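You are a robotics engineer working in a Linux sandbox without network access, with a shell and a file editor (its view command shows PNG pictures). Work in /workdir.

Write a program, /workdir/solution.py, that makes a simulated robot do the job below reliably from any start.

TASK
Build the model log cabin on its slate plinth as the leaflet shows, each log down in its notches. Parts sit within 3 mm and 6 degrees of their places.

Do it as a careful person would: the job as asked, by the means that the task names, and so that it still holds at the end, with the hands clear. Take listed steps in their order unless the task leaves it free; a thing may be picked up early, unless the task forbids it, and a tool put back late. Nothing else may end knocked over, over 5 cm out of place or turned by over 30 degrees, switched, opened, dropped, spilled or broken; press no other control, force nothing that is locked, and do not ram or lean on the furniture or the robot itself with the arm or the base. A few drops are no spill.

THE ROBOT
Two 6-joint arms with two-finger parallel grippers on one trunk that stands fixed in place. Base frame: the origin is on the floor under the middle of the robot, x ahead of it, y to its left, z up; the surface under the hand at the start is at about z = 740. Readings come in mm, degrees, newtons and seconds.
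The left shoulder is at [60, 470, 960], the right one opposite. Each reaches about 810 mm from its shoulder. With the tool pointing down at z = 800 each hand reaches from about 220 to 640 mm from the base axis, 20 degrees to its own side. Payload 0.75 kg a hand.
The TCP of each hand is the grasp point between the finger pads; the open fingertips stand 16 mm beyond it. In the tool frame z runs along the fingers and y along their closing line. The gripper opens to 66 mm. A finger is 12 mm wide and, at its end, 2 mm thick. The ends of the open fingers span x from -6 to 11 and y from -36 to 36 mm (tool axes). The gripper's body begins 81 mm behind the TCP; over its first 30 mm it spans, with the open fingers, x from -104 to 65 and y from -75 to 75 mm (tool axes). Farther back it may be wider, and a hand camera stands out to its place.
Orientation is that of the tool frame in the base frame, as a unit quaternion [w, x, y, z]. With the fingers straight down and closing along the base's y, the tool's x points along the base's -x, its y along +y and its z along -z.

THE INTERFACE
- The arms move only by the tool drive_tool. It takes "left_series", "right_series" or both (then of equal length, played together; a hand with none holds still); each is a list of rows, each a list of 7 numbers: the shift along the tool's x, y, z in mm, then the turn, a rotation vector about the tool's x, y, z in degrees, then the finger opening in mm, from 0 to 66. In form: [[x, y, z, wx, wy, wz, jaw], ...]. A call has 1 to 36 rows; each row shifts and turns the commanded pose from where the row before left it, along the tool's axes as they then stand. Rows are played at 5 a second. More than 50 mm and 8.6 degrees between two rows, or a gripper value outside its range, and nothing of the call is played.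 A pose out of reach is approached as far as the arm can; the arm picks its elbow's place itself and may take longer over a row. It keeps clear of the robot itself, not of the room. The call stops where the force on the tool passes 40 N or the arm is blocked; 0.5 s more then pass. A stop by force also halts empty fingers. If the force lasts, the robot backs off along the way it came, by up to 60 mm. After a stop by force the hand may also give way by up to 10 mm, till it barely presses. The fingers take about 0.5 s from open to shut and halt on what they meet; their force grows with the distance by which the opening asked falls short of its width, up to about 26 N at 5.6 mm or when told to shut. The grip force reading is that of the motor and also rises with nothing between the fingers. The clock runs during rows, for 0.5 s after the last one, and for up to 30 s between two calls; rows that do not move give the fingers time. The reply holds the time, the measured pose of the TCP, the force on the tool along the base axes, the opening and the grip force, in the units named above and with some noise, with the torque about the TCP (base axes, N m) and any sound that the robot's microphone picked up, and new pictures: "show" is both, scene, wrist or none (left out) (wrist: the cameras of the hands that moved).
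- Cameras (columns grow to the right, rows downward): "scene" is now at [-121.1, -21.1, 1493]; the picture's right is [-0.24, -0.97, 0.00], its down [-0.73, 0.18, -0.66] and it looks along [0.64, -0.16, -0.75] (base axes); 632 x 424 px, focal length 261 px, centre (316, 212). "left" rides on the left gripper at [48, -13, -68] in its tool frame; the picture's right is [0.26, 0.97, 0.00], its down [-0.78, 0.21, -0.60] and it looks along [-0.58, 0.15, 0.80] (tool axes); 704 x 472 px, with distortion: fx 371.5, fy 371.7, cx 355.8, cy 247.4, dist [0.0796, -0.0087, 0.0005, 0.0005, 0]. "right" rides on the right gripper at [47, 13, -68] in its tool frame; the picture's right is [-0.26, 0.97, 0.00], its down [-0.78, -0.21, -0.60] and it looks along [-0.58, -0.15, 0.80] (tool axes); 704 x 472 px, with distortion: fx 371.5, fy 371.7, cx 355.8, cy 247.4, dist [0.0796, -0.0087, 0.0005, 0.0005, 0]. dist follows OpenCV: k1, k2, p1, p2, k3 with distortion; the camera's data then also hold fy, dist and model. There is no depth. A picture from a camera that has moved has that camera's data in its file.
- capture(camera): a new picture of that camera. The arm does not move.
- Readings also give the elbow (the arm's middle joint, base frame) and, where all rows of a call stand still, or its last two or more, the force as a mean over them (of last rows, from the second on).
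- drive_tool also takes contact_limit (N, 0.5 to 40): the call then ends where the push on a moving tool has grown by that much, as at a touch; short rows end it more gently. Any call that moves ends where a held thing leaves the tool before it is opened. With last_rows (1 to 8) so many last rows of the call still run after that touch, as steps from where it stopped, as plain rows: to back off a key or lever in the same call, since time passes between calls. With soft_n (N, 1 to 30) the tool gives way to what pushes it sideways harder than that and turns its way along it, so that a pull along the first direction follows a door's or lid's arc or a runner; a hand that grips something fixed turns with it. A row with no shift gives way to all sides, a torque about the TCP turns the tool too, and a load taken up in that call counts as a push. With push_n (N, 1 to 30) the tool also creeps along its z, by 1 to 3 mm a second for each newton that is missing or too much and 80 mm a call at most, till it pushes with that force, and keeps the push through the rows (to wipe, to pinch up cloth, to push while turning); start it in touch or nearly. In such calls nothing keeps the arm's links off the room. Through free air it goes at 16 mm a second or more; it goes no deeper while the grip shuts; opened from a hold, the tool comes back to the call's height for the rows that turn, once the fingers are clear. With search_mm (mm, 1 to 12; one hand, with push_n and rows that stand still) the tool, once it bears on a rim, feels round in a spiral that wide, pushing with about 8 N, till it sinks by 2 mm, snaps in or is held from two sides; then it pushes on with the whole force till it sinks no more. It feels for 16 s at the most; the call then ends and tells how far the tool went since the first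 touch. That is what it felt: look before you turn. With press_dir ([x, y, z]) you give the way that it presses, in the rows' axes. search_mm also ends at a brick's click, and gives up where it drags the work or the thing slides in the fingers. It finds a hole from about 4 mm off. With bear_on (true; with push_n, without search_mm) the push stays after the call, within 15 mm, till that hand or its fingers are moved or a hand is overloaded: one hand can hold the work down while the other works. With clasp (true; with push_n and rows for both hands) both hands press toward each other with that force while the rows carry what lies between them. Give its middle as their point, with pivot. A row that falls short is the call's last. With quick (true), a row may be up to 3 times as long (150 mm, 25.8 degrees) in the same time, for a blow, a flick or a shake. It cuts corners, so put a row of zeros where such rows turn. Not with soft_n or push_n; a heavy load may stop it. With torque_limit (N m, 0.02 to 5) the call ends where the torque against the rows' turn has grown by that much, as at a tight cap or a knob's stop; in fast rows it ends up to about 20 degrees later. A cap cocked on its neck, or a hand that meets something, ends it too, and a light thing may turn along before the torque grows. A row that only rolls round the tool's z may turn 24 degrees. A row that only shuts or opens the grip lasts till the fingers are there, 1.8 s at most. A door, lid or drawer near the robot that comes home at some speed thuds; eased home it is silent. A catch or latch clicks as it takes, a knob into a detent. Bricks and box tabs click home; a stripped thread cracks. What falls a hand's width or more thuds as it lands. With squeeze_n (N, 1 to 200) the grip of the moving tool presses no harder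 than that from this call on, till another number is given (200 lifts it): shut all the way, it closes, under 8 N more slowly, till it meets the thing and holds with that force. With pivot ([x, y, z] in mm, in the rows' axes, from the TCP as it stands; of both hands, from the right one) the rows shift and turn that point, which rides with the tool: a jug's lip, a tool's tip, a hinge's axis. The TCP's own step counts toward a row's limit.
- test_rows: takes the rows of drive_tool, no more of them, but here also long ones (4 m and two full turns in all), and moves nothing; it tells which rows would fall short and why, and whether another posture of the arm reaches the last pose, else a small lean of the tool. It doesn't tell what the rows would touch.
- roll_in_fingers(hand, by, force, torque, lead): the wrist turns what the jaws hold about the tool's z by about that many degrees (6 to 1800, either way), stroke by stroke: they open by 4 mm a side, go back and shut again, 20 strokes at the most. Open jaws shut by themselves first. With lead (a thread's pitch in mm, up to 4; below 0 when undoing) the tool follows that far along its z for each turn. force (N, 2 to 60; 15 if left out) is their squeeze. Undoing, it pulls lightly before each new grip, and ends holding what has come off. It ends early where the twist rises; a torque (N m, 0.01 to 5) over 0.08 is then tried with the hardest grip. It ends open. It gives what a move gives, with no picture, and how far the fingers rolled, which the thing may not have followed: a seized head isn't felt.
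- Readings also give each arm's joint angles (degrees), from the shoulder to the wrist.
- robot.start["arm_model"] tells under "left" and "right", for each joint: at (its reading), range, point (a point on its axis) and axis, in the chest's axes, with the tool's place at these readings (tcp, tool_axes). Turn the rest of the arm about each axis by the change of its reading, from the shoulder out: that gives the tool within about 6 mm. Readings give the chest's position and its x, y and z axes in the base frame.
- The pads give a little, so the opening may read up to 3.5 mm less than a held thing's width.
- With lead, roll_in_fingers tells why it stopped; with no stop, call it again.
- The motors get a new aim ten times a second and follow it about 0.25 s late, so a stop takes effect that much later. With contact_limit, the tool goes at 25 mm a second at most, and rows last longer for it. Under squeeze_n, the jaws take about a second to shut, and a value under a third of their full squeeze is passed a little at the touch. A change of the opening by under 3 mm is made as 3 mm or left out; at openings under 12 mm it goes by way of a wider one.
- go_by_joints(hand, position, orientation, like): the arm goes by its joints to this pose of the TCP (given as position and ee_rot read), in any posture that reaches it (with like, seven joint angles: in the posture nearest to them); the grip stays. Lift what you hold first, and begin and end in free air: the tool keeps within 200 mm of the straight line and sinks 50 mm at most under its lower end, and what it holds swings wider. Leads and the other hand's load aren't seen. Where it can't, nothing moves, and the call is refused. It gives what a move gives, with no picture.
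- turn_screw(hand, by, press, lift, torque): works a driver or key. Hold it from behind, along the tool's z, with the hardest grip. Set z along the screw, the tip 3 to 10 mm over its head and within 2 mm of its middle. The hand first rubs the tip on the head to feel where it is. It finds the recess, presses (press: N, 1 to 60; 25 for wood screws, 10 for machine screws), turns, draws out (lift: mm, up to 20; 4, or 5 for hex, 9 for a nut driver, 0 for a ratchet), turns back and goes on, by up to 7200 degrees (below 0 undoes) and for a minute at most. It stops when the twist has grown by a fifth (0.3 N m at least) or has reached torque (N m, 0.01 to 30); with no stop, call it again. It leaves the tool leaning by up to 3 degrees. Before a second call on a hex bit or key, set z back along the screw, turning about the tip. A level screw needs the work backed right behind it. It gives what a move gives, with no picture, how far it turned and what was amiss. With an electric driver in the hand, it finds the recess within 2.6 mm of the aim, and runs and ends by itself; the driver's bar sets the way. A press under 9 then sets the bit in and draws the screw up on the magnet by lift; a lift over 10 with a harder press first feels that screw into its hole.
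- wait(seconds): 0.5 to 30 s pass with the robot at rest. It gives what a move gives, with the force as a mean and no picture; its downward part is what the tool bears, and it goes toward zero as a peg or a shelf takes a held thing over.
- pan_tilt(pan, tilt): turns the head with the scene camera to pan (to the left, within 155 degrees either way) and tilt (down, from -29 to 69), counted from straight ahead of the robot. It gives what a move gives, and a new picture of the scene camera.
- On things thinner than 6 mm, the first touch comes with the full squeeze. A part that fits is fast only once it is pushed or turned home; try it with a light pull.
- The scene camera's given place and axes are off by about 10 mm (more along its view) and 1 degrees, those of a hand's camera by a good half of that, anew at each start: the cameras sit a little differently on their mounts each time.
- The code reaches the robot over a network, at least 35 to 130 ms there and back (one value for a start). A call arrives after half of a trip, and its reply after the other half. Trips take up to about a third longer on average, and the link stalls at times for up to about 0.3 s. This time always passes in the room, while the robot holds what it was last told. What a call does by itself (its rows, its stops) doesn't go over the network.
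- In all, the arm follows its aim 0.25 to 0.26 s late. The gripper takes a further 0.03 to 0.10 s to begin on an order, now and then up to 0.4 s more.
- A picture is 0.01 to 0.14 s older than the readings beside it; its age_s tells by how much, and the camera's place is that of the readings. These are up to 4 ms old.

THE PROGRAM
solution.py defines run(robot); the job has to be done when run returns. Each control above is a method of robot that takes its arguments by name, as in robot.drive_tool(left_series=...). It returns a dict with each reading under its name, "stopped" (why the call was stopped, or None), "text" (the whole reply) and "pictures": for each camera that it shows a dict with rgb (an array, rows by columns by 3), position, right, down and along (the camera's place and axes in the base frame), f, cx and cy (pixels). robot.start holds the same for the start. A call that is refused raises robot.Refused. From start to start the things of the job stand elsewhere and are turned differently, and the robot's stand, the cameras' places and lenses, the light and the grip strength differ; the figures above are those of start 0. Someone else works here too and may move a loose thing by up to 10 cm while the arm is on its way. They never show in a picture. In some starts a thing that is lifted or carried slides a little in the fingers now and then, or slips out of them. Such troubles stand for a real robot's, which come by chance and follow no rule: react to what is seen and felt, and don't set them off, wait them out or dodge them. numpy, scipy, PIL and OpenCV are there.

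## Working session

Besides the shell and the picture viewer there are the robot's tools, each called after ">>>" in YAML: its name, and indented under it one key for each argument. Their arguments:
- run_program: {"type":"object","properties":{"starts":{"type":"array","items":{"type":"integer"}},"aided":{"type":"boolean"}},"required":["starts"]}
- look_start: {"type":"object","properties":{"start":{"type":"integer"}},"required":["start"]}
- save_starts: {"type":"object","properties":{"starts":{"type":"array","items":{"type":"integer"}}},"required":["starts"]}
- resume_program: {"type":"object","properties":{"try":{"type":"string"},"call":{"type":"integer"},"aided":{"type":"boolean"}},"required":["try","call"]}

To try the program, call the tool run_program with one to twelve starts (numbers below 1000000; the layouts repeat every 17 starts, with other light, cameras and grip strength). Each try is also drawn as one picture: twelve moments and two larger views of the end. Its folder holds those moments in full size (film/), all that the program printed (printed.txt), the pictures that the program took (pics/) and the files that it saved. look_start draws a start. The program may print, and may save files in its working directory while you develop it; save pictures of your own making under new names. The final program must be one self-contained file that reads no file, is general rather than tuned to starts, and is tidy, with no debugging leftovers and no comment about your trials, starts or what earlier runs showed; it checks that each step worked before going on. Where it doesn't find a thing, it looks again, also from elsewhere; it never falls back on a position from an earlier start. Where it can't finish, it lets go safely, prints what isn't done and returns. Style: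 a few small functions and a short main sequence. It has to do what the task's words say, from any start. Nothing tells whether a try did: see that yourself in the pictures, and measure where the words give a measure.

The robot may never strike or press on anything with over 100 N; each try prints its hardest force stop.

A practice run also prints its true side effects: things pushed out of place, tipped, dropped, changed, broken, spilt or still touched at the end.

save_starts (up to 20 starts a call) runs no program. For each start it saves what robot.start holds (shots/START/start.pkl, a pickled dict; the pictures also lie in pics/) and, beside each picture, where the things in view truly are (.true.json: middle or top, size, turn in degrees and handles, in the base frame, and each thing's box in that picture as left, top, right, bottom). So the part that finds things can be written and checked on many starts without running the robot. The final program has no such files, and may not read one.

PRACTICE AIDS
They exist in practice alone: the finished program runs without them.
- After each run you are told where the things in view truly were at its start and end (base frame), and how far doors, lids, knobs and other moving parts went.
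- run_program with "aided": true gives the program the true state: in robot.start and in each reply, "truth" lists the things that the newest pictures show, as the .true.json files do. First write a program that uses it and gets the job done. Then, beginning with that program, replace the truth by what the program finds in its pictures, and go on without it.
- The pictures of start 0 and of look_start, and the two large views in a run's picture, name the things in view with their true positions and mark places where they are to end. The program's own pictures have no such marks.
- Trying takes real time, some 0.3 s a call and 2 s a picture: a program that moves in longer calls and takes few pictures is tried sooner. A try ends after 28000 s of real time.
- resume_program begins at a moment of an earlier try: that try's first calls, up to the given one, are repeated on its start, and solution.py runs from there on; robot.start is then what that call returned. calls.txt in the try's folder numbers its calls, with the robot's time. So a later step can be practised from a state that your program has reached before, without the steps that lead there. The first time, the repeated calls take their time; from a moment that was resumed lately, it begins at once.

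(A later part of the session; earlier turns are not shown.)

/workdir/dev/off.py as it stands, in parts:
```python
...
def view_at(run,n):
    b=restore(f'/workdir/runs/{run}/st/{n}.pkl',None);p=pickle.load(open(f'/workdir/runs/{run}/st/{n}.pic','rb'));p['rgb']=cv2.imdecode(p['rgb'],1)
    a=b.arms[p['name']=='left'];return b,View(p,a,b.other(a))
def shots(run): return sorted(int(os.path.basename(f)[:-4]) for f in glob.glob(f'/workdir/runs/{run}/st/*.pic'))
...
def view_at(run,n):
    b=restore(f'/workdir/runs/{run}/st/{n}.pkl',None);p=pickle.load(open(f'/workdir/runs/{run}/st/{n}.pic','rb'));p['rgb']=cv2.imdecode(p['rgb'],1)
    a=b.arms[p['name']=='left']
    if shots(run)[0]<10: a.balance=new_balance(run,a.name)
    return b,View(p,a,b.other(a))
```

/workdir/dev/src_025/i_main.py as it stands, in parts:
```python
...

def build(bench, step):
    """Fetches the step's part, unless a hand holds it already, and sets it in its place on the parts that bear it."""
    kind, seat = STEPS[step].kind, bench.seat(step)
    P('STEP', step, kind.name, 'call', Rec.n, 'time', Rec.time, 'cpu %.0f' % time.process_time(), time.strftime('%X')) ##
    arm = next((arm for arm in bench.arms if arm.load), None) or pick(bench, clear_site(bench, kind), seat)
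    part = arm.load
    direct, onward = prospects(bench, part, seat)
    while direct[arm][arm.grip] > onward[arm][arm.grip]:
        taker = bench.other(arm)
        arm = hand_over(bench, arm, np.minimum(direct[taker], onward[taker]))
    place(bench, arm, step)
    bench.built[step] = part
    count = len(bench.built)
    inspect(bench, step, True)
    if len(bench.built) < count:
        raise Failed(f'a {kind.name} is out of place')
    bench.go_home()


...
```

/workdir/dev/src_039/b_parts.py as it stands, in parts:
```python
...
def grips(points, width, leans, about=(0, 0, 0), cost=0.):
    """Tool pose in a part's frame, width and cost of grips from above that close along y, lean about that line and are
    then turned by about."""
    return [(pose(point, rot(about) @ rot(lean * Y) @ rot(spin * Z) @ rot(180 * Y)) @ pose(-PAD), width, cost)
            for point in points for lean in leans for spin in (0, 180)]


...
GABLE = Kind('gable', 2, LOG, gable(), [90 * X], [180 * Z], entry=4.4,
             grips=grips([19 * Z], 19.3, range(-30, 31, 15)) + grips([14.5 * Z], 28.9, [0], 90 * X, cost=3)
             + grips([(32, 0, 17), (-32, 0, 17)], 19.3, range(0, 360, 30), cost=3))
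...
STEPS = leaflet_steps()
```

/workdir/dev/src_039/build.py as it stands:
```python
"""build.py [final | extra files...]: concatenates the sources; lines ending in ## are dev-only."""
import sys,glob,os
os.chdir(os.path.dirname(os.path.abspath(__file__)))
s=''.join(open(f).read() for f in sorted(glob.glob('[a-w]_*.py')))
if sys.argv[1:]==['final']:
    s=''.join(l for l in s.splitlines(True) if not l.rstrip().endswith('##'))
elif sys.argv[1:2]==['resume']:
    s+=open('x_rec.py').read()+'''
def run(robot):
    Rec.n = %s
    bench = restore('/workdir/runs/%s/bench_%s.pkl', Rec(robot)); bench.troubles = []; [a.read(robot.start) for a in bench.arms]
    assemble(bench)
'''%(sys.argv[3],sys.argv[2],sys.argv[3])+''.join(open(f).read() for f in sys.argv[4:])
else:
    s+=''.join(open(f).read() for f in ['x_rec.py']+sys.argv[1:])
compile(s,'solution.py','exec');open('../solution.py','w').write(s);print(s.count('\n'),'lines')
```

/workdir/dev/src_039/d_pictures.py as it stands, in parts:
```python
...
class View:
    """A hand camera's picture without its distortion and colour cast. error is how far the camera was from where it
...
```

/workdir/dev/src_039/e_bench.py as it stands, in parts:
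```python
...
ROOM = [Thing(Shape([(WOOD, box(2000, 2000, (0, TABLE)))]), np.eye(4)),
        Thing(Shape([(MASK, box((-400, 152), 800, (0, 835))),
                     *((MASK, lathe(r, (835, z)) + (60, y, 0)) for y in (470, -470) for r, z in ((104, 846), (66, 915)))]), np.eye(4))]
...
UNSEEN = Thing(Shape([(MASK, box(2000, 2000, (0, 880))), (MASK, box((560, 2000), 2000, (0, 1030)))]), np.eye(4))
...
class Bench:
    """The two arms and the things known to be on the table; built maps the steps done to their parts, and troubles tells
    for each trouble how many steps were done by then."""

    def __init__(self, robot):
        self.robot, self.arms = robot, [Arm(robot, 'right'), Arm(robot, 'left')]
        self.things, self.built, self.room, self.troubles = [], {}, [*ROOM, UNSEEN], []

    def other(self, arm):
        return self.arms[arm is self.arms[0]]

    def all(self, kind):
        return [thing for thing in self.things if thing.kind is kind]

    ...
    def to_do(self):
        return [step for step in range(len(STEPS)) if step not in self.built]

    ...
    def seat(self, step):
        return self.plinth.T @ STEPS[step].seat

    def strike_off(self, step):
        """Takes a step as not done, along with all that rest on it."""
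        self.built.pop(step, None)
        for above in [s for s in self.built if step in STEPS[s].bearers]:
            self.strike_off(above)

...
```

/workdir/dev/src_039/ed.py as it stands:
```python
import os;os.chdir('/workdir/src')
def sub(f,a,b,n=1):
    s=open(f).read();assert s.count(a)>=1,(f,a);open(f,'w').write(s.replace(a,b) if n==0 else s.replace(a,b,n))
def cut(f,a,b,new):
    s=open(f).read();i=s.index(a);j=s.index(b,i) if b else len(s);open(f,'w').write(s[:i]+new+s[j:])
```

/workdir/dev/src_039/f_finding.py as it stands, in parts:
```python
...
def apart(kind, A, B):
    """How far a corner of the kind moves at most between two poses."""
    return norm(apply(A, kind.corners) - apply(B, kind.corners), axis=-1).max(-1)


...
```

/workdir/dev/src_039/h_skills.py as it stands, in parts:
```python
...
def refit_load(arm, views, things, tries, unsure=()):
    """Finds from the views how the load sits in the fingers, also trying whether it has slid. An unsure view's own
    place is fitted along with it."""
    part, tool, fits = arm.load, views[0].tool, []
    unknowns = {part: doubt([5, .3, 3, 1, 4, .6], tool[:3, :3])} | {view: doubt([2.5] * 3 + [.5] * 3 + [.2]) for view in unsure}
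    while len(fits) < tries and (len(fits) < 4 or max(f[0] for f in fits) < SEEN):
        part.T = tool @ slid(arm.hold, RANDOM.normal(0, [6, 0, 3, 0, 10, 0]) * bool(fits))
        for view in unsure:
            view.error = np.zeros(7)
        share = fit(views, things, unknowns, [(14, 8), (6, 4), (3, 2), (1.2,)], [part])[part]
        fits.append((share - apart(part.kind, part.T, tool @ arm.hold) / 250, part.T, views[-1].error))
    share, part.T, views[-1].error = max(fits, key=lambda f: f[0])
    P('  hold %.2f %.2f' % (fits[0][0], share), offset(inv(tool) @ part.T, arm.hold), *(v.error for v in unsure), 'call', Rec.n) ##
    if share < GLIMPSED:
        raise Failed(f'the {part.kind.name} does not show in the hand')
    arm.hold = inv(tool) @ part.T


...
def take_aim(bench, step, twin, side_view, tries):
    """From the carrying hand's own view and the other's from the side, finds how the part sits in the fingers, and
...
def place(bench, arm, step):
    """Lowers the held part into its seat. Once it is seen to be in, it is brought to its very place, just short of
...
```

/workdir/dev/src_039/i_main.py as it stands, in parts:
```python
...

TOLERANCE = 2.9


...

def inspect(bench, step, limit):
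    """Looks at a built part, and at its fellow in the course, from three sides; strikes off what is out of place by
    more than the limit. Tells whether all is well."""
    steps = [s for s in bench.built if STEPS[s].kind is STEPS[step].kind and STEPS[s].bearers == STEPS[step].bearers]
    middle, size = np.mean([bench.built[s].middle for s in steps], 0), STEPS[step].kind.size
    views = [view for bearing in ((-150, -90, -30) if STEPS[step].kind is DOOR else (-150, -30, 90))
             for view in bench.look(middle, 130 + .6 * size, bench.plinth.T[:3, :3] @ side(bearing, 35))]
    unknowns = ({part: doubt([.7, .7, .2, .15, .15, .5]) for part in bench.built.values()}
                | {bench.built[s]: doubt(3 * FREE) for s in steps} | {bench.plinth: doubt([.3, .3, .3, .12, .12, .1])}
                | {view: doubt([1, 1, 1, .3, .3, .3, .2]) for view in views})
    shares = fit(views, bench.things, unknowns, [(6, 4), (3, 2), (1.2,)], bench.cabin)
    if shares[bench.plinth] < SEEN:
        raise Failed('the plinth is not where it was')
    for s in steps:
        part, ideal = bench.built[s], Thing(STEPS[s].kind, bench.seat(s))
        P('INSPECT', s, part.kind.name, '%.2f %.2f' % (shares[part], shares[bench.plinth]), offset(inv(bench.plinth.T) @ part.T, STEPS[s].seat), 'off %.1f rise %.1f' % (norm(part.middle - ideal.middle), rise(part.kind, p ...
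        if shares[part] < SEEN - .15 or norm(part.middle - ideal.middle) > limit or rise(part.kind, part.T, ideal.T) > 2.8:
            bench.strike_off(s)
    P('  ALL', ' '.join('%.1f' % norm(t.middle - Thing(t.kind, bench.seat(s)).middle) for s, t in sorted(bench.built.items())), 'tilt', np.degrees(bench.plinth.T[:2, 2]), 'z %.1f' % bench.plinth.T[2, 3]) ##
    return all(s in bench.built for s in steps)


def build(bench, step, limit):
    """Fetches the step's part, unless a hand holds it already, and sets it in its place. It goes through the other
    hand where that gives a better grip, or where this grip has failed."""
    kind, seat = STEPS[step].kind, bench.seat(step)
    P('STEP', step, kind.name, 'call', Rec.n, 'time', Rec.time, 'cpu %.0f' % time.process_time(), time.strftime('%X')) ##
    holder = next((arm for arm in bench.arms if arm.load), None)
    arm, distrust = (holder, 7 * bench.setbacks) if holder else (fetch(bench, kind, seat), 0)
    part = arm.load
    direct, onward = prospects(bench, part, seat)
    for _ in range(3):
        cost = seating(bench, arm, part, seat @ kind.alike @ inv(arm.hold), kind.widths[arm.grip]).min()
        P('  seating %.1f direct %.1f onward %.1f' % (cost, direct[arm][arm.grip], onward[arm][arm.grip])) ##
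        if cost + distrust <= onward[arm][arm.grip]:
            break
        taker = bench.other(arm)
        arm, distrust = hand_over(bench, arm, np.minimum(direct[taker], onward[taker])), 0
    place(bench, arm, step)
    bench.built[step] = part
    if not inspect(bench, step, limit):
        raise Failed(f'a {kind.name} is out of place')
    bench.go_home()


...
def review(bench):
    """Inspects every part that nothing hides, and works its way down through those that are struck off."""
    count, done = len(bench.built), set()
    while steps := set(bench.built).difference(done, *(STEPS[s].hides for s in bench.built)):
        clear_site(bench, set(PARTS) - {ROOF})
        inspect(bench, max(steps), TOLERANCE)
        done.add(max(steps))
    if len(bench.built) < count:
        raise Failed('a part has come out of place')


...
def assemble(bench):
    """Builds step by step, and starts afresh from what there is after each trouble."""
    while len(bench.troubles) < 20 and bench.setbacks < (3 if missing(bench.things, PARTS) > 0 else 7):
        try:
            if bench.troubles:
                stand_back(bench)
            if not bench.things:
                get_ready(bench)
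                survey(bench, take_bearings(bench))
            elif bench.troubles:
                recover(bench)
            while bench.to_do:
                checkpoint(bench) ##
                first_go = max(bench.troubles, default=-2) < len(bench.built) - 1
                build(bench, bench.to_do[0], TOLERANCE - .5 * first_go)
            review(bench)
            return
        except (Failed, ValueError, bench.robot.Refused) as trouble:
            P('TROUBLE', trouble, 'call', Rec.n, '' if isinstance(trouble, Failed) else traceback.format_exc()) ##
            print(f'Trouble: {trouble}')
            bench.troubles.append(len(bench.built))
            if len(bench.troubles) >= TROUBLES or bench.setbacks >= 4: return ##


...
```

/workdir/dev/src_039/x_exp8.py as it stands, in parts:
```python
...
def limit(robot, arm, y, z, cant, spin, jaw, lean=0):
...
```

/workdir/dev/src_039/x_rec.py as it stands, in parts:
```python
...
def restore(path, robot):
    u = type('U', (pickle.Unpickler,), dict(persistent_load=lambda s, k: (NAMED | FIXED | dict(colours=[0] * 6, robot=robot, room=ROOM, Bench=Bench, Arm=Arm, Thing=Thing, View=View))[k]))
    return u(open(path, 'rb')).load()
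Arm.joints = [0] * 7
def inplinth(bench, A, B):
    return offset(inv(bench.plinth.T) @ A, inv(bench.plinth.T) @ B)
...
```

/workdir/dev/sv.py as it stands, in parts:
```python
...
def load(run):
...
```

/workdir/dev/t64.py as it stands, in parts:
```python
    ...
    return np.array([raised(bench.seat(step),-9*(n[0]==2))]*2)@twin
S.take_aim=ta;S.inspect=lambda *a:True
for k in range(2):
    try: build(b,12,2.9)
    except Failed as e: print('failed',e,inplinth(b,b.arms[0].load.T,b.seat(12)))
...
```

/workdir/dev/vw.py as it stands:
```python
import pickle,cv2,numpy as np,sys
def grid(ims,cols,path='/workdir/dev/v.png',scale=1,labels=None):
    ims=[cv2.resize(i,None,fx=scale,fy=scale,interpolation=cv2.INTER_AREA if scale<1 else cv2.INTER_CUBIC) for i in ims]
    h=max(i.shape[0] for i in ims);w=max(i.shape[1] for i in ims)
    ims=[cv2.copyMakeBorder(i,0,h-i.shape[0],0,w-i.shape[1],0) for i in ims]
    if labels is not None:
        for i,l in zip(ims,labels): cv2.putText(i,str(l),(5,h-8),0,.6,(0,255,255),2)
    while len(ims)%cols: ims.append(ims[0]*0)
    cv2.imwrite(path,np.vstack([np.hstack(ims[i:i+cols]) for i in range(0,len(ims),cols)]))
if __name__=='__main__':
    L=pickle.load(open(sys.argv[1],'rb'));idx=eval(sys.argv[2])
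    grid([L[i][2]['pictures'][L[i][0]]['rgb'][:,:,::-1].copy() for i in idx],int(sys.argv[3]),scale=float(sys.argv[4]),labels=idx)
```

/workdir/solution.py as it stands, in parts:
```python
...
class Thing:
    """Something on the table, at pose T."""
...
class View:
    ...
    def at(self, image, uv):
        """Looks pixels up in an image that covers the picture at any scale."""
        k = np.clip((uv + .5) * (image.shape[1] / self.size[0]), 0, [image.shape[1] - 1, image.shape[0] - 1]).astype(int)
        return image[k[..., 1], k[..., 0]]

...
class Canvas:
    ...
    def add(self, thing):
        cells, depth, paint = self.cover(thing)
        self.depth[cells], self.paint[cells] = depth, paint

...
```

View /workdir/dev/v.png

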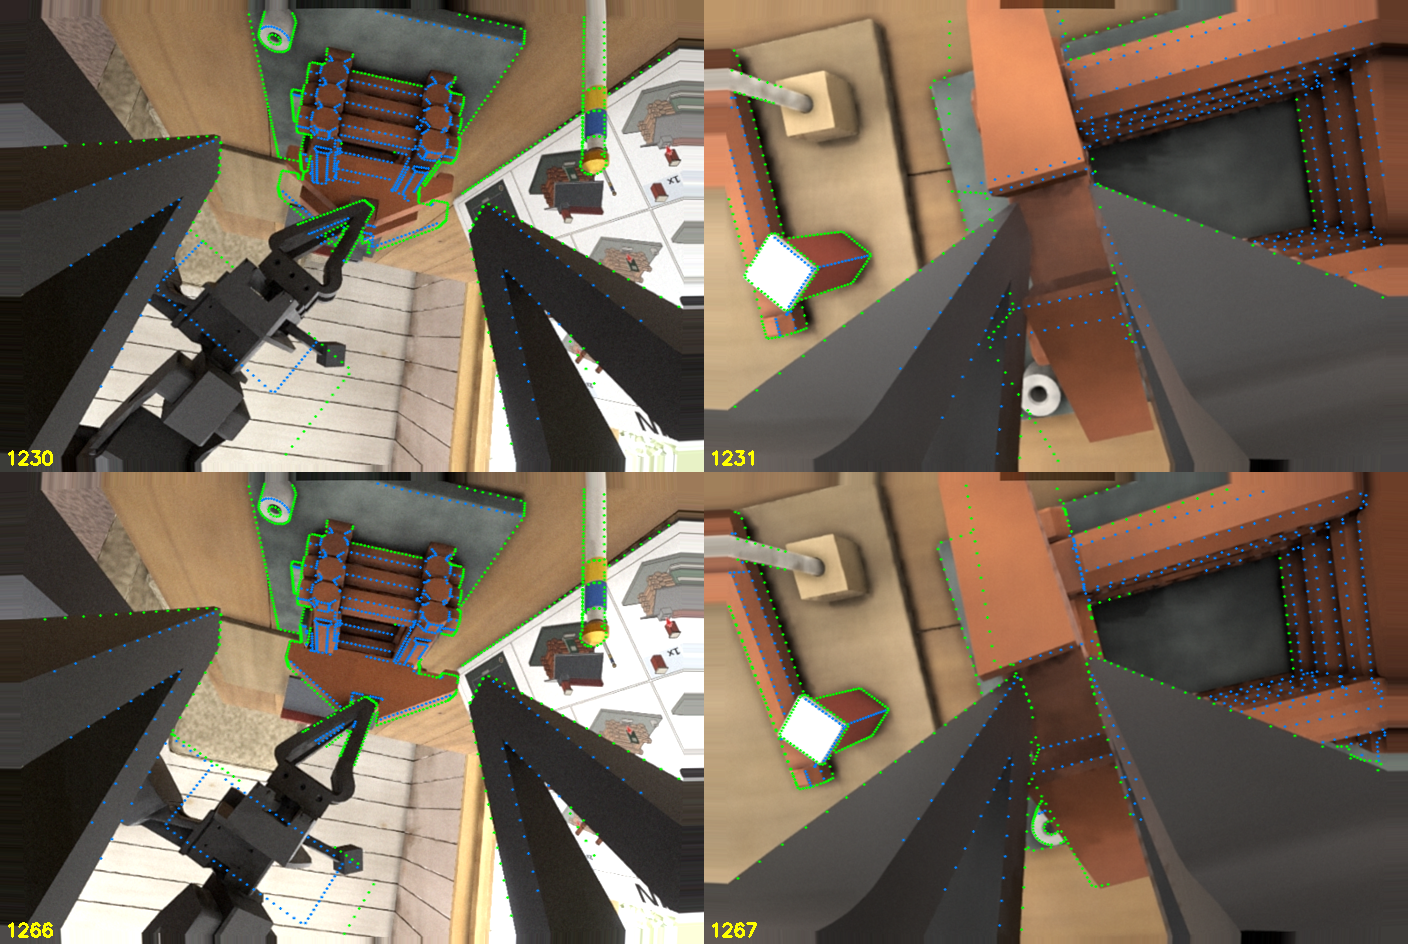

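```bash
cd /workdir; cat > dev/t93.py <<'E'
import sys,re,inspect as I;sys.path.insert(0,'/workdir/dev')
from off import *
src=I.getsource(S.refit_load)
variants={'old':src,'new':src.replace('RANDOM.normal(0, [6, 0, 3, 0, 10, 0])','RANDOM.normal([0, 0, 5, 0, 0, 0], [6, 0, 7, 0, 8, 0])')}
def case(run,n):
    b,own=view_at(run,n);arm=own.arm;o=b.other(arm)
    p=pickle.load(open(f'/workdir/runs/{run}/st/{n-1}.pic','rb'));p['rgb']=cv2.imdecode(p['rgb'],1)
    sv=View(p,o,arm);Bench.snap=lambda s,a:own;step=b.to_do[0];k=arm.load.kind
    twin=k.alike[apart(k,b.seat(step)@k.alike,arm.load.T).argmin()];out=[]
    S.P=lambda *a:out.append('%s %s'%(a[0].split()[2],a[1][[0,2,4]].round(0))) if a[0].startswith('  hold') else 0
    try: S.take_aim(b,step,twin,sv,20)
    except Failed: pass
    return out[0]
for arg in sys.argv[1:]:
    run,n=arg.split(':')
    for name,v in variants.items():
        exec(v,S.__dict__);print(arg,name,' | '.join(case(run,int(n)) for _ in range(4)),flush=True)
E
export OMP_NUM_THREADS=1 OPENBLAS_NUM_THREADS=1; python dev/t93.py 040_start170:1231 037_start97:1093 036_start85:1229 034_start59:1122 038_start166:2017 038_start160:1128 036_start83:1064 033_start40:109 035_start66:1862
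```

```text
040_start170:1231 old 0.36 [-6. 13.  7.] | 0.36 [-7. 14.  6.] | 0.34 [-6. 13.  7.] | 0.35 [-6. 12.  7.]
040_start170:1231 new 0.52 [-10.  18.   0.] | 0.50 [-10.  18.  -0.] | 0.51 [-10.  18.  -0.] | 0.50 [-10.  18.   0.]
037_start97:1093 old 0.59 [-1. -1.  1.] | 0.58 [-0. -0. -0.] | 0.58 [-1. -1.  1.] | 0.59 [ 0. -0. -0.]
037_start97:1093 new 0.58 [-0. -0. -0.] | 0.60 [-0. -0. -0.] | 0.58 [ 0. -0. -0.] | 0.60 [-0. -0. -0.]
036_start85:1229 old 0.65 [-0. 14. -0.] | 0.65 [-0. 14. -0.] | 0.65 [-0. 14. -0.] | 0.65 [-0. 14. -0.]
036_start85:1229 new 0.65 [-0. 14. -0.] | 0.65 [-0. 14. -0.] | 0.65 [-0. 14. -0.] | 0.66 [-0. 14. -0.]
034_start59:1122 old 0.67 [-0. 10. -1.] | 0.67 [-0. 10. -1.] | 0.67 [-0. 10. -1.] | 0.67 [-0. 10. -1.]
034_start59:1122 new 0.67 [-0. 10. -1.] | 0.68 [-1. 10. -1.] | 0.68 [-0. 10. -1.] | 0.67 [-0. 10. -1.]
038_start166:2017 old 0.28 [-2.  2. -4.] | 0.28 [ -2.  -1. -12.] | 0.31 [ -4.  -1. -20.] | 0.29 [ -4.  -1. -21.]
038_start166:2017 new 0.28 [-2.  2. -2.] | 0.28 [-2.  2. -4.] | 0.28 [-2.  2. -2.] | 0.27 [-2.  1. -3.]
038_start160:1128 old 0.51 [-18.  -7. -19.] | 0.59 [-13.  -4. -13.] | 0.60 [-16.  -5. -17.] | 0.61 [-17.  -5. -17.]
038_start160:1128 new 0.47 [-13.  -3. -13.] | 0.42 [-10.  -2.  -9.] | 0.56 [-15.  -4. -16.] | 0.56 [-13.  -3. -13.]
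036_start83:1064 old 0.46 [2. 1. 3.] | 0.61 [-12.  -4. -13.] | 0.57 [-15.  -5. -16.] | 0.56 [-13.  -3. -13.]
036_start83:1064 new 0.56 [-16.  -5. -16.] | 0.58 [-12.  -3. -12.] | 0.43 [-8. -1. -7.] | 0.43 [-8. -1. -8.]
033_start40:109 old 0.67 [-7.  3.  4.] | 0.66 [-7.  3.  4.] | 0.66 [-7.  3.  4.] | 0.67 [-7.  3.  4.]
033_start40:109 new 0.67 [-7.  3.  4.] | 0.67 [-7.  3.  4.] | 0.66 [-7.  3.  4.] | 0.67 [-7.  3.  4.]
035_start66:1862 old 0.38 [11.  6.  1.] | 0.37 [ 6. -3.  2.] | 0.37 [ 5. -4.  1.] | 0.37 [11.  6.  1.]
035_start66:1862 new 0.38 [ 6. -3.  2.] | 0.37 [13.  9.  1.] | 0.37 [ 6. -2.  1.] | 0.37 [13.  9.  2.]
```

```bash
cd /workdir/src; cat > /tmp/e3.py <<'E'
import sys; sys.path.insert(0,'/workdir/src')
from ed import *
sub('h_skills.py','RANDOM.normal(0, [6, 0, 3, 0, 10, 0])','RANDOM.normal([0, 0, 5, 0, 0, 0], [6, 0, 7, 0, 8, 0])')
sub('b_parts.py','grips([19 * Z], 19.3','grips([16 * Z], 19.3')
sub('e_bench.py','''built maps the steps done to their parts, and troubles tells
    for each trouble how many steps were done by then."""''','''built maps the steps done to their parts, redone holds those
    that once failed their inspection, and troubles tells for each trouble how many steps were done by then."""''')
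sub('e_bench.py','self.things, self.built, self.room, self.troubles = [], {}, [*ROOM, UNSEEN], []','self.things, self.room, self.built, self.redone, self.troubles = [], [*ROOM, UNSEEN], {}, set(), []')
sub('i_main.py','TOLERANCE = 2.9\n','NEAT, TOLERANCE = 2.4, 2.9  # how far a part may be from its place at the first go, and when it has been redone\n')
sub('i_main.py','''def inspect(bench, step, limit):
    """Looks at a built part, and at its fellow in the course, from three sides; strikes off what is out of place by
    more than the limit. Tells whether all is well."""''','''def inspect(bench, step):
    """Looks at a built part, and at its fellow in the course, from three sides, and strikes off what is out of place.
    Returns the steps that it has looked at."""''')
sub('i_main.py','''        part, ideal = bench.built[s], Thing(STEPS[s].kind, bench.seat(s))
''','''        part, ideal, limit = bench.built[s], Thing(STEPS[s].kind, bench.seat(s)), TOLERANCE if s in bench.redone else NEAT
''')
sub('i_main.py','''            bench.strike_off(s)
''','''            bench.strike_off(s)
            bench.redone.add(s)
''')
sub('i_main.py','    return all(s in bench.built for s in steps)\n','    return set(steps)\n')
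sub('i_main.py','def build(bench, step, limit):','def build(bench, step):')
sub('i_main.py','if not inspect(bench, step, limit):','if inspect(bench, step) - set(bench.built):')
sub('i_main.py','''        inspect(bench, max(steps), TOLERANCE)
        done.add(max(steps))
''','''        done |= inspect(bench, max(steps))
''')
sub('i_main.py','''                first_go = max(bench.troubles, default=-2) < len(bench.built) - 1
                build(bench, bench.to_do[0], TOLERANCE - .5 * first_go)
''','''                build(bench, bench.to_do[0])
''')
sub('x_rec.py','Arm.joints = [0] * 7\n','Arm.joints = [0] * 7; Bench.redone = set()\n')
E
python /tmp/e3.py; python build.py; cd ..; sed -i 's/S.inspect=lambda \*a:True/S.inspect=lambda *a:set()/; s/build(b,12,2.9)/build(b,12)/' dev/t64.py; export OMP_NUM_THREADS=1 OPENBLAS_NUM_THREADS=1; python dev/t64.py 2>&1 | tail -4 | cut -c1-200; python -m pyflakes solution.py 2>&1 | head; cat > dev/t94.py <<'E'
import sys;sys.path.insert(0,'/workdir/dev')
from off import *
run='040_start170';b=restore(f'/workdir/runs/{run}/st/1422.pkl',None);it=iter([n for n in shots(run) if n>=1422])
def look(s,*a):
    b2,v=view_at(run,next(it));return [v]
Bench.look=look
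try: review(b)
except (Failed,StopIteration) as e: print(repr(e),b.redone,b.to_do)
E
python dev/t94.py | cut -c1-150
```

```text
1714 lines
  watch [-35.56  48.71  55.17 -38.37  56.4  128.28] [  -3.41 -253.48 -141.94]
  SUNK 0.9 caught 0 [ 0.1   0.07  0.   -0.06 -0.01  0.02]
  STRAIGHTENED [-0.08  0.09  0.91  0.01 -0.06 -0.02]
dict_keys([0, 1, 2, 3, 4, 5, 6, 7, 8, 9, 10, 11, 12]) [np.False_, np.False_, np.False_, np.False_, np.False_, np.False_]
python3.13: No module named pyflakes
INSPECT 13 gable 0.77 0.79 [ 0.58  2.68  0.02 -0.01  0.24  1.85] off 2.8 rise 0.1 call 0
  ALL 0.5 0.6 0.5 0.1 0.6 0.4 0.6 0.9 2.2 1.3 1.3 2.5 0.5 tilt [ 0.01 -0.02] z 740.0Traceback (most recent call last):
  File "/workdir/dev/t94.py", line 7, in <module>
    try: review(b)
         ~~~~~~^^^
  File "/workdir/solution.py", line 1610, in review
    clear_site(bench, set(PARTS) - {ROOF})
    ~~~~~~~~~~^^^^^^^^^^^^^^^^^^^^^^^^^^^^
  File "/workdir/solution.py", line 1579, in clear_site
    put_down(bench, pick(bench, [part], raised(part.T, TABLE + 160 - part.middle[2])))
                    ~~~~^^^^^^^^^^^^^^^^^^^^^^^^^^^^^^^^^^^^^^^^^^^^^^^^^^^^^^^^^^^^^
  File "/workdir/solution.py", line 1394, in pick
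    part, arm, grip, tool = plan_pick(bench, parts, seat)
                            ~~~~~~~~~^^^^^^^^^^^^^^^^^^^^
  File "/workdir/solution.py", line 1258, in plan_pick
    arm.set_jaw(jaw)
    ~~~~~~~~~~~^^^^^
  File "/workdir/solution.py", line 430, in set_jaw
    self.play([self.aim] * 2)
    ~~~~~~~~~^^^^^^^^^^^^^^^^
  File "/workdir/solution.py", line 412, in play
    reply = self.robot.drive_tool(**self.rows(leg))
            ^^^^^^^^^^^^^^^^^^^^^
AttributeError: 'NoneType' object has no attribute 'drive_tool'
```

```bash
cd /workdir
rm -rf dev/src_041; cp -r src dev/src_041
```

```text
(no output)
```

>>> run_program:
  starts: [177,178,179,180,181,184,185,186,187]
  aided: true

```text
start 177: the program ran to its end; ended at 2219 s after 1629 calls; force stops 0; side effects: none; picture: runs/041_start177/film.png
truly, at the start (base frame, mm): cabin plinth middle [371.0, -173.0, 757.0], turned 4.0 degrees; short log middle [230.0, -388.0, 759.0], turned -90.0 degrees; long log middle [225.0, 198.0, 759.0], turned -89.0 degrees; short log middle [282.0, -388.0, 759.0], turned -90.0 degrees; long log middle [275.0, 279.0, 759.0], turned 92.0 degrees; short log middle [334.0, -388.0, 759.0], turned -90.0 degrees; long log middle [329.0, 201.0, 759.0], turned -89.0 degrees; short log middle [386.0, -388.0, 759.0], turned -90.0 degrees; long log middle [381.0, 202.0, 759.0], turned -89.0 degrees; short log middle [438.0, -388.0, 759.0], turned -90.0 degrees; long log middle [433.0, 203.0, 759.0], turned -89.0 degrees; short log middle [490.0, -388.0, 759.0], turned -90.0 degrees; long log middle [557.0, 219.0, 750.0], turned 85.0 degrees; gable middle [230.0, -542.0, 772.0], turned -90.0 degrees; gable middle [282.0, -542.0, 772.0], turned -90.0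 degrees; long log middle [418.0, 94.0, 759.0], turned -179.0 degrees
truly, at the end (base frame, mm): cabin plinth middle [371.0, -173.0, 757.0], turned 4.0 degrees; short log middle [312.0, -164.0, 806.0], turned 94.0 degrees; long log middle [368.0, -121.0, 777.0], turned -176.0 degrees; long log middle [373.0, -201.0, 797.0], turned -176.0 degrees; short log middle [428.0, -157.0, 787.0], turned -86.0 degrees; long log middle [367.0, -121.0, 797.0], turned -176.0 degrees; short log middle [429.0, -156.0, 767.0], turned -86.0 degrees; long log middle [368.0, -120.0, 816.0], turned 4.0 degrees; short log middle [313.0, -165.0, 767.0], turned -86.0 degrees; long log middle [374.0, -200.0, 816.0], turned 4.0 degrees; short log middle [312.0, -165.0, 787.0], turned -86.0 degrees; long log middle [370.0, -161.0, 851.0], turned -176.0 degrees; gable middle [312.0, -165.0, 839.0], turned 95.0 degrees; long log middle [373.0, -201.0, 777.0], turned -176.0 degrees; toy door middle [375.0, -219.0, 786.0], turned 4.0 degrees; cabin roof middle [370.0, -160.0, 857.0], turned 4.0 degrees
The cabin is built.

start 178: the program ran to its end; ended at 2131 s after 1568 calls; force stops 0; side effects: none; picture: runs/041_start178/film.png
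truly, at the start (base frame, mm): cabin plinth middle [415.0, -318.0, 757.0], turned -81.0 degrees; short log middle [244.0, -471.0, 759.0], turned -87.0 degrees; long log middle [211.0, 63.0, 759.0], turned -90.0 degrees; short log middle [282.0, -538.0, 759.0], turned -90.0 degrees; long log middle [263.0, 63.0, 759.0], turned -90.0 degrees; short log middle [334.0, -538.0, 759.0], turned -90.0 degrees; long log middle [315.0, 63.0, 759.0], turned -90.0 degrees; short log middle [386.0, -538.0, 759.0], turned -90.0 degrees; long log middle [367.0, 62.0, 759.0], turned -90.0 degrees; short log middle [438.0, -538.0, 759.0], turned -90.0 degrees; long log middle [419.0, 62.0, 759.0], turned -90.0 degrees; short log middle [490.0, -538.0, 759.0], turned -90.0 degrees; long log middle [480.0, 130.0, 759.0], turned -78.0 degrees; gable middle [230.0, -692.0, 772.0], turned -90.0 degrees; gable middle [311.0, -686.0, 772.0], turned 82.0 degrees; long log middle [295.0, -59.0, 759.0], turned 2.0 degrees
truly, at the end (base frame, mm): cabin plinth middle [415.0, -318.0, 757.0], turned -81.0 degrees; short log middle [418.0, -258.0, 806.0], turned 9.0 degrees; long log middle [427.0, -316.0, 851.0], turned -81.0 degrees; short log middle [436.0, -372.0, 806.0], turned 9.0 degrees; long log middle [387.0, -321.0, 777.0], turned -81.0 degrees; short log middle [418.0, -258.0, 787.0], turned 9.0 degrees; long log middle [466.0, -309.0, 797.0], turned -81.0 degrees; short log middle [435.0, -373.0, 767.0], turned 9.0 degrees; long log middle [387.0, -322.0, 797.0], turned 99.0 degrees; short log middle [418.0, -258.0, 767.0], turned 9.0 degrees; long log middle [466.0, -309.0, 816.0], turned -81.0 degrees; short log middle [436.0, -373.0, 787.0], turned 9.0 degrees; long log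 middle [387.0, -322.0, 816.0], turned 99.0 degrees; gable middle [418.0, -258.0, 839.0], turned -171.0 degrees; long log middle [467.0, -309.0, 777.0], turned 99.0 degrees; toy door middle [369.0, -325.0, 786.0], turned 99.0 degrees
Trouble: the long log is not where it was
The cabin is built.

start 179: the program ran to its end; ended at 2363 s after 1720 calls; force stops 0; side effects: none; picture: runs/041_start179/film.png
truly, at the start (base frame, mm): cabin plinth middle [401.0, -227.0, 757.0], turned -86.0 degrees; short log middle [230.0, -438.0, 759.0], turned -90.0 degrees; long log middle [218.0, 160.0, 759.0], turned -88.0 degrees; short log middle [282.0, -438.0, 759.0], turned -90.0 degrees; long log middle [270.0, 162.0, 759.0], turned -88.0 degrees; short log middle [334.0, -438.0, 759.0], turned -90.0 degrees; long log middle [322.0, 165.0, 759.0], turned -88.0 degrees; short log middle [386.0, -438.0, 759.0], turned -90.0 degrees; long log middle [374.0, 167.0, 759.0], turned -88.0 degrees; short log middle [438.0, -438.0, 759.0], turned -90.0 degrees; long log middle [418.0, 228.0, 759.0], turned -82.0 degrees; short log middle [490.0, -438.0, 759.0], turned -90.0 degrees; long log middle [478.0, 171.0, 759.0], turned -88.0 degrees; gable middle [230.0, -592.0, 772.0], turned -90.0 degrees; gable middle [282.0, -592.0, 772.0], turned -90.0 degrees; long log middle [354.0, 44.0, 759.0], turned 2.0 degrees
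truly, at the end (base frame, mm): cabin plinth middle [401.0, -227.0, 757.0], turned -86.0 degrees; short log middle [408.0, -168.0, 806.0], turned -176.0 degrees; long log middle [373.0, -229.0, 797.0], turned 94.0 degrees; long log middle [373.0, -228.0, 777.0], turned -86.0 degrees; short log middle [418.0, -283.0, 767.0], turned -176.0 degrees; long log middle [453.0, -222.0, 797.0], turned -86.0 degrees; short log middle [410.0, -168.0, 767.0], turned -176.0 degrees; long log middle [453.0, -223.0, 816.0], turned 94.0 degrees; short log middle [417.0, -283.0, 787.0], turned -175.0 degrees; long log middle [373.0, -229.0, 816.0], turned -86.0 degrees; short log middle [409.0, -168.0, 787.0], turned -175.0 degrees; long log middle [414.0, -226.0, 851.0], turned 94.0 degrees; gable middle [410.0, -168.0, 839.0], turned -176.0 degrees; long log middle [453.0, -223.0, 777.0], turned 94.0 degrees; toy door middle [355.0, -230.0, 786.0], turned -85.0 degrees; cabin roof middle [413.0, -226.0, 857.0], turned -86.0 degrees
Trouble: a door is out of place
The cabin is built.

start 180: the program ran to its end; ended at 2674 s after 1849 calls; force stops 0; side effects: none; picture: runs/041_start180/film.png
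truly, at the start (base frame, mm): cabin plinth middle [462.0, -230.0, 757.0], turned -92.0 degrees; short log middle [326.0, -445.0, 759.0], turned -91.0 degrees; long log middle [327.0, 143.0, 759.0], turned -89.0 degrees; short log middle [378.0, -446.0, 759.0], turned -91.0 degrees; long log middle [379.0, 144.0, 759.0], turned -89.0 degrees; short log middle [430.0, -447.0, 759.0], turned -91.0 degrees; long log middle [431.0, 144.0, 759.0], turned -89.0 degrees; short log middle [482.0, -449.0, 759.0], turned -91.0 degrees; long log middle [483.0, 145.0, 759.0], turned -89.0 degrees; short log middle [534.0, -450.0, 759.0], turned -91.0 degrees; long log middle [524.0, 175.0, 759.0], turned 90.0 degrees; short log middle [586.0, -451.0, 759.0], turned -91.0 degrees; long log middle [587.0, 146.0, 759.0], turned -89.0 degrees; gable middle [323.0, -599.0, 772.0], turned -91.0 degrees; gable middle [375.0, -600.0, 772.0], turned -91.0 degrees; long log middle [486.0, 10.0, 759.0], turned -173.0 degrees
truly, at the end (base frame, mm): cabin plinth middle [462.0, -230.0, 757.0], turned -92.0 degrees; short log middle [472.0, -287.0, 767.0], turned 178.0 degrees; long log middle [515.0, -231.0, 777.0], turned -92.0 degrees; short log middle [476.0, -171.0, 767.0], turned 178.0 degrees; long log middle [434.0, -228.0, 777.0], turned -92.0 degrees; short log middle [472.0, -287.0, 787.0], turned 179.0 degrees; long log middle [514.0, -231.0, 797.0], turned 88.0 degrees; short log middle [477.0, -172.0, 787.0], turned 178.0 degrees; long log middle [434.0, -228.0, 797.0], turned -92.0 degrees; short log middle [472.0, -287.0, 806.0], turned 178.0 degrees; long log middle [514.0, -231.0, 816.0], turned 88.0 degrees; short log middle [476.0, -172.0, 806.0], turned 178.0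 degrees; long log middle [434.0, -228.0, 816.0], turned 88.0 degrees; gable middle [477.0, -172.0, 839.0], turned -3.0 degrees; long log middle [474.0, -230.0, 851.0], turned 87.0 degrees; toy door middle [416.0, -227.0, 786.0], turned -91.0 degrees
The cabin is built.

start 181: the program ran to its end; ended at 2195 s after 1597 calls; force stops 0; side effects: none; picture: runs/041_start181/film.png
truly, at the start (base frame, mm): cabin plinth middle [409.0, -223.0, 757.0], turned -169.0 degrees; short log middle [280.0, -438.0, 759.0], turned -90.0 degrees; long log middle [262.0, 171.0, 759.0], turned -90.0 degrees; short log middle [332.0, -438.0, 759.0], turned -90.0 degrees; long log middle [314.0, 171.0, 759.0], turned -90.0 degrees; short log middle [384.0, -438.0, 759.0], turned -90.0 degrees; long log middle [366.0, 170.0, 759.0], turned -90.0 degrees; short log middle [436.0, -438.0, 759.0], turned -90.0 degrees; long log middle [418.0, 170.0, 759.0], turned -90.0 degrees; short log middle [488.0, -438.0, 759.0], turned -90.0 degrees; long log middle [470.0, 170.0, 759.0], turned -90.0 degrees; short log middle [540.0, -438.0, 759.0], turned -90.0 degrees; long log middle [580.0, 166.0, 750.0], turned 82.0 degrees; gable middle [280.0, -592.0, 772.0], turned -90.0 degrees; gable middle [332.0, -592.0, 772.0], turned -90.0 degrees; long log middle [391.0, 48.0, 759.0], turned 0.0 degrees
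truly, at the end (base frame, mm): cabin plinth middle [409.0, -223.0, 757.0], turned -169.0 degrees; short log middle [468.0, -224.0, 806.0], turned -79.0 degrees; long log middle [418.0, -274.0, 797.0], turned 11.0 degrees; short log middle [354.0, -246.0, 806.0], turned -79.0 degrees; long log middle [404.0, -196.0, 777.0], turned -169.0 degrees; short log middle [354.0, -246.0, 767.0], turned -79.0 degrees; long log middle [404.0, -196.0, 797.0], turned 10.0 degrees; short log middle [468.0, -224.0, 767.0], turned -79.0 degrees; long log middle [419.0, -274.0, 816.0], turned 10.0 degrees; short log middle [354.0, -245.0, 787.0], turned -80.0 degrees; long log middle [404.0, -195.0, 816.0], turned 10.0 degrees; short log middle [469.0, -224.0, 787.0], turned -80.0 degrees; gable middle [354.0, -246.0, 839.0], turned 101.0 degrees; gable middle [468.0, -224.0, 839.0], turned -80.0 degrees; long log middle [418.0, -275.0, 777.0], turned -169.0 degrees; toy door middle [400.0, -178.0, 786.0], turned -169.0 degrees
The cabin is built.

start 184: the program ran to its end; ended at 2328 s after 1765 calls; force stops 0; side effects: none; picture: runs/041_start184/film.png
truly, at the start (base frame, mm): cabin plinth middle [427.0, -117.0, 757.0], turned -88.0 degrees; short log middle [271.0, -355.0, 759.0], turned -86.0 degrees; long log middle [274.0, 250.0, 759.0], turned -87.0 degrees; short log middle [322.0, -352.0, 759.0], turned -86.0 degrees; long log middle [326.0, 253.0, 759.0], turned -87.0 degrees; short log middle [374.0, -348.0, 759.0], turned -86.0 degrees; long log middle [378.0, 256.0, 759.0], turned -87.0 degrees; short log middle [426.0, -344.0, 759.0], turned -86.0 degrees; long log middle [430.0, 259.0, 759.0], turned -87.0 degrees; short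 log middle [478.0, -341.0, 759.0], turned -86.0 degrees; long log middle [482.0, 262.0, 759.0], turned -87.0 degrees; short log middle [530.0, -337.0, 759.0], turned -86.0 degrees; long log middle [575.0, 265.0, 757.0], turned -57.0 degrees; gable middle [281.0, -509.0, 772.0], turned -86.0 degrees; gable middle [333.0, -505.0, 772.0], turned -86.0 degrees; long log middle [492.0, 134.0, 759.0], turned 1.0 degrees
truly, at the end (base frame, mm): cabin plinth middle [427.0, -117.0, 757.0], turned -88.0 degrees; long log middle [480.0, -115.0, 777.0], turned 92.0 degrees; short log middle [441.0, -174.0, 806.0], turned -178.0 degrees; long log middle [480.0, -116.0, 797.0], turned 92.0 degrees; short log middle [442.0, -175.0, 767.0], turned -177.0 degrees; long log middle [479.0, -115.0, 816.0], turned 92.0 degrees; short log middle [442.0, -175.0, 787.0], turned -178.0 degrees; short log middle [438.0, -59.0, 787.0], turned -179.0 degrees; long log middle [400.0, -119.0, 797.0], turned -88.0 degrees; short log middle [437.0, -58.0, 767.0], turned -178.0 degrees; long log middle [400.0, -118.0, 777.0], turned -88.0 degrees; toy door middle [381.0, -119.0, 786.0], turned -88.0 degrees; cabin roof middle [439.0, -117.0, 857.0], turned -88.0 degrees; toy chimney middle [441.0, -169.0, 899.0], turned 93.0 degrees; toy flagpole middle [352.0, -23.0, 823.0], turned -113.0 degrees; short log board middle [406.0, -423.0, 744.0], turned -86.0 degrees
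Trouble: the left hand lost its part
The cabin is built.

start 185: the program ran to its end; ended at 2158 s after 1566 calls; force stops 0; side effects: none; picture: runs/041_start185/film.png
truly, at the start (base frame, mm): cabin plinth middle [382.0, -184.0, 757.0], turned 6.0 degrees; short log middle [280.0, -438.0, 759.0], turned -90.0 degrees; long log middle [272.0, 145.0, 759.0], turned -87.0 degrees; short log middle [332.0, -438.0, 759.0], turned -90.0 degrees; long log middle [324.0, 148.0, 759.0], turned -87.0 degrees; short log middle [384.0, -438.0, 759.0], turned -90.0 degrees; long log middle [376.0, 150.0, 759.0], turned -87.0 degrees; short log middle [436.0, -438.0, 759.0], turned -90.0 degrees; long log middle [427.0, 153.0, 759.0], turned -87.0 degrees; short log middle [488.0, -438.0, 759.0], turned -90.0 degrees; long log middle [479.0, 155.0, 759.0], turned -87.0 degrees; short log middle [540.0, -438.0, 759.0], turned -90.0 degrees; long log middle [564.0, 161.0, 758.0], turned 126.0 degrees; gable middle [280.0, -592.0, 772.0], turned -90.0 degrees; gable middle [332.0, -592.0, 772.0], turned -90.0 degrees; long log middle [461.0, 41.0, 759.0], turned -3.0 degrees
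truly, at the end (base frame, mm): cabin plinth middle [382.0, -184.0, 757.0], turned 6.0 degrees; short log middle [323.0, -178.0, 806.0], turned -84.0 degrees; long log middle [376.0, -132.0, 777.0], turned -174.0 degrees; long log middle [384.0, -212.0, 777.0], turned -174.0 degrees; long log middle [377.0, -132.0, 797.0], turned -174.0 degrees; short log middle [323.0, -179.0, 767.0], turned -84.0 degrees; long log middle [376.0, -133.0, 816.0], turned -174.0 degrees; long log middle [384.0, -212.0, 816.0], turned -174.0 degrees; short log middle [323.0, -179.0, 787.0], turned -84.0 degrees; long log middle [380.0, -172.0, 851.0], turned -174.0 degrees; gable middle [322.0, -178.0, 839.0], turned 96.0 degrees; long log middle [385.0, -212.0, 797.0], turned 7.0 degrees; toy door middle [386.0, -231.0, 786.0], turned 6.0 degrees; cabin roof middle [380.0, -172.0, 857.0], turned 6.0 degrees; toy chimney middle [432.0, -167.0, 899.0], turned -173.0 degrees; toy flagpole middle [292.0, -266.0, 823.0], turned -53.0 degrees
The cabin is built.

start 186: the program ran to its end; ended at 2548 s after 1826 calls; force stops 0; side effects: none; picture: runs/041_start186/film.png
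truly, at the start (base frame, mm): cabin plinth middle [447.0, -215.0, 757.0], turned -97.0 degrees; short log middle [278.0, -434.0, 759.0], turned -94.0 degrees; long log middle [270.0, 148.0, 759.0], turned -87.0 degrees; short log middle [330.0, -437.0, 759.0], turned -94.0 degrees; long log middle [322.0, 150.0, 759.0], turned -87.0 degrees; short log middle [382.0, -441.0, 759.0], turned -94.0 degrees; long log middle [374.0, 152.0, 759.0], turned -87.0 degrees; short log middle [434.0, -444.0, 759.0], turned -94.0 degrees; long log middle [426.0, 155.0, 759.0], turned -87.0 degrees; short log middle [486.0, -447.0, 759.0], turned -94.0 degrees; long log middle [478.0, 157.0, 759.0], turned -87.0 degrees; short log middle [538.0, -450.0, 759.0], turned -94.0 degrees; long log middle [530.0, 159.0, 759.0], turned -87.0 degrees; gable middle [269.0, -588.0, 772.0], turned -94.0 degrees; gable middle [320.0, -591.0, 772.0], turned -94.0 degrees; long log middle [405.0, 32.0, 759.0], turned 3.0 degrees
truly, at the end (base frame, mm): cabin plinth middle [447.0, -215.0, 757.0], turned -97.0 degrees; short log middle [451.0, -274.0, 806.0], turned 174.0 degrees; long log middle [419.0, -211.0, 777.0], turned -97.0 degrees; short log middle [465.0, -158.0, 787.0], turned 173.0 degrees; long log middle [498.0, -221.0, 797.0], turned -97.0 degrees; short log middle [452.0, -273.0, 767.0], turned 173.0 degrees; long log middle [419.0, -211.0, 797.0], turned -97.0 degrees; short log middle [465.0, -158.0, 767.0], turned 174.0 degrees; long log middle [498.0, -220.0, 816.0], turned 83.0 degrees; short log middle [452.0, -273.0, 787.0], turned 173.0 degrees; long log middle [419.0, -212.0, 816.0], turned 83.0 degrees; short log middle [465.0, -159.0, 806.0], turned 173.0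 degrees; long log middle [459.0, -216.0, 851.0], turned 83.0 degrees; gable middle [466.0, -158.0, 839.0], turned 173.0 degrees; long log middle [498.0, -220.0, 777.0], turned 83.0 degrees; toy door middle [401.0, -210.0, 786.0], turned -97.0 degrees
Trouble: a flagpole is out of place
Trouble: the flagpole is not where it was
The cabin is built.

start 187: the program ran to its end; ended at 2024 s after 1585 calls; force stops 0; side effects: none; picture: runs/041_start187/film.png
truly, at the start (base frame, mm): cabin plinth middle [436.0, -211.0, 757.0], turned -85.0 degrees; short log middle [278.0, -443.0, 759.0], turned -92.0 degrees; long log middle [269.0, 149.0, 759.0], turned -89.0 degrees; short log middle [330.0, -445.0, 759.0], turned -92.0 degrees; long log middle [323.0, 109.0, 759.0], turned 80.0 degrees; short log middle [382.0, -447.0, 759.0], turned -92.0 degrees; long log middle [373.0, 150.0, 759.0], turned -89.0 degrees; short log middle [433.0, -450.0, 759.0], turned -92.0 degrees; long log middle [425.0, 150.0, 759.0], turned -89.0 degrees; short log middle [485.0, -452.0, 759.0], turned -92.0 degrees; long log middle [477.0, 151.0, 759.0], turned -89.0 degrees; short log middle [537.0, -454.0, 759.0], turned -92.0 degrees; long log middle [529.0, 151.0, 759.0], turned -89.0 degrees; gable middle [271.0, -597.0, 772.0], turned -92.0 degrees; gable middle [323.0, -599.0, 772.0], turned -92.0 degrees; long log middle [475.0, 32.0, 759.0], turned -177.0 degrees
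truly, at the end (base frame, mm): cabin plinth middle [436.0, -211.0, 757.0], turned -85.0 degrees; short log middle [443.0, -152.0, 806.0], turned -174.0 degrees; long log middle [408.0, -213.0, 777.0], turned -84.0 degrees; short log middle [454.0, -268.0, 806.0], turned -174.0 degrees; long log middle [488.0, -206.0, 777.0], turned 95.0 degrees; short log middle [454.0, -268.0, 767.0], turned -175.0 degrees; long log middle [489.0, -206.0, 797.0], turned -85.0 degrees; short log middle [443.0, -153.0, 767.0], turned -175.0 degrees; long log middle [409.0, -214.0, 797.0], turned 96.0 degrees; short log middle [454.0, -267.0, 787.0], turned -174.0 degrees; long log middle [489.0, -206.0, 816.0], turned 95.0 degrees; short log middle [443.0, -152.0, 787.0], turned -175.0 degrees; long log middle [409.0, -213.0, 816.0], turned 95.0 degrees; gable middle [443.0, -152.0, 839.0], turned -175.0 degrees; long log middle [449.0, -210.0, 851.0], turned 96.0 degrees; toy door middle [390.0, -216.0, 786.0], turned -84.0 degrees
The cabin is built.
```

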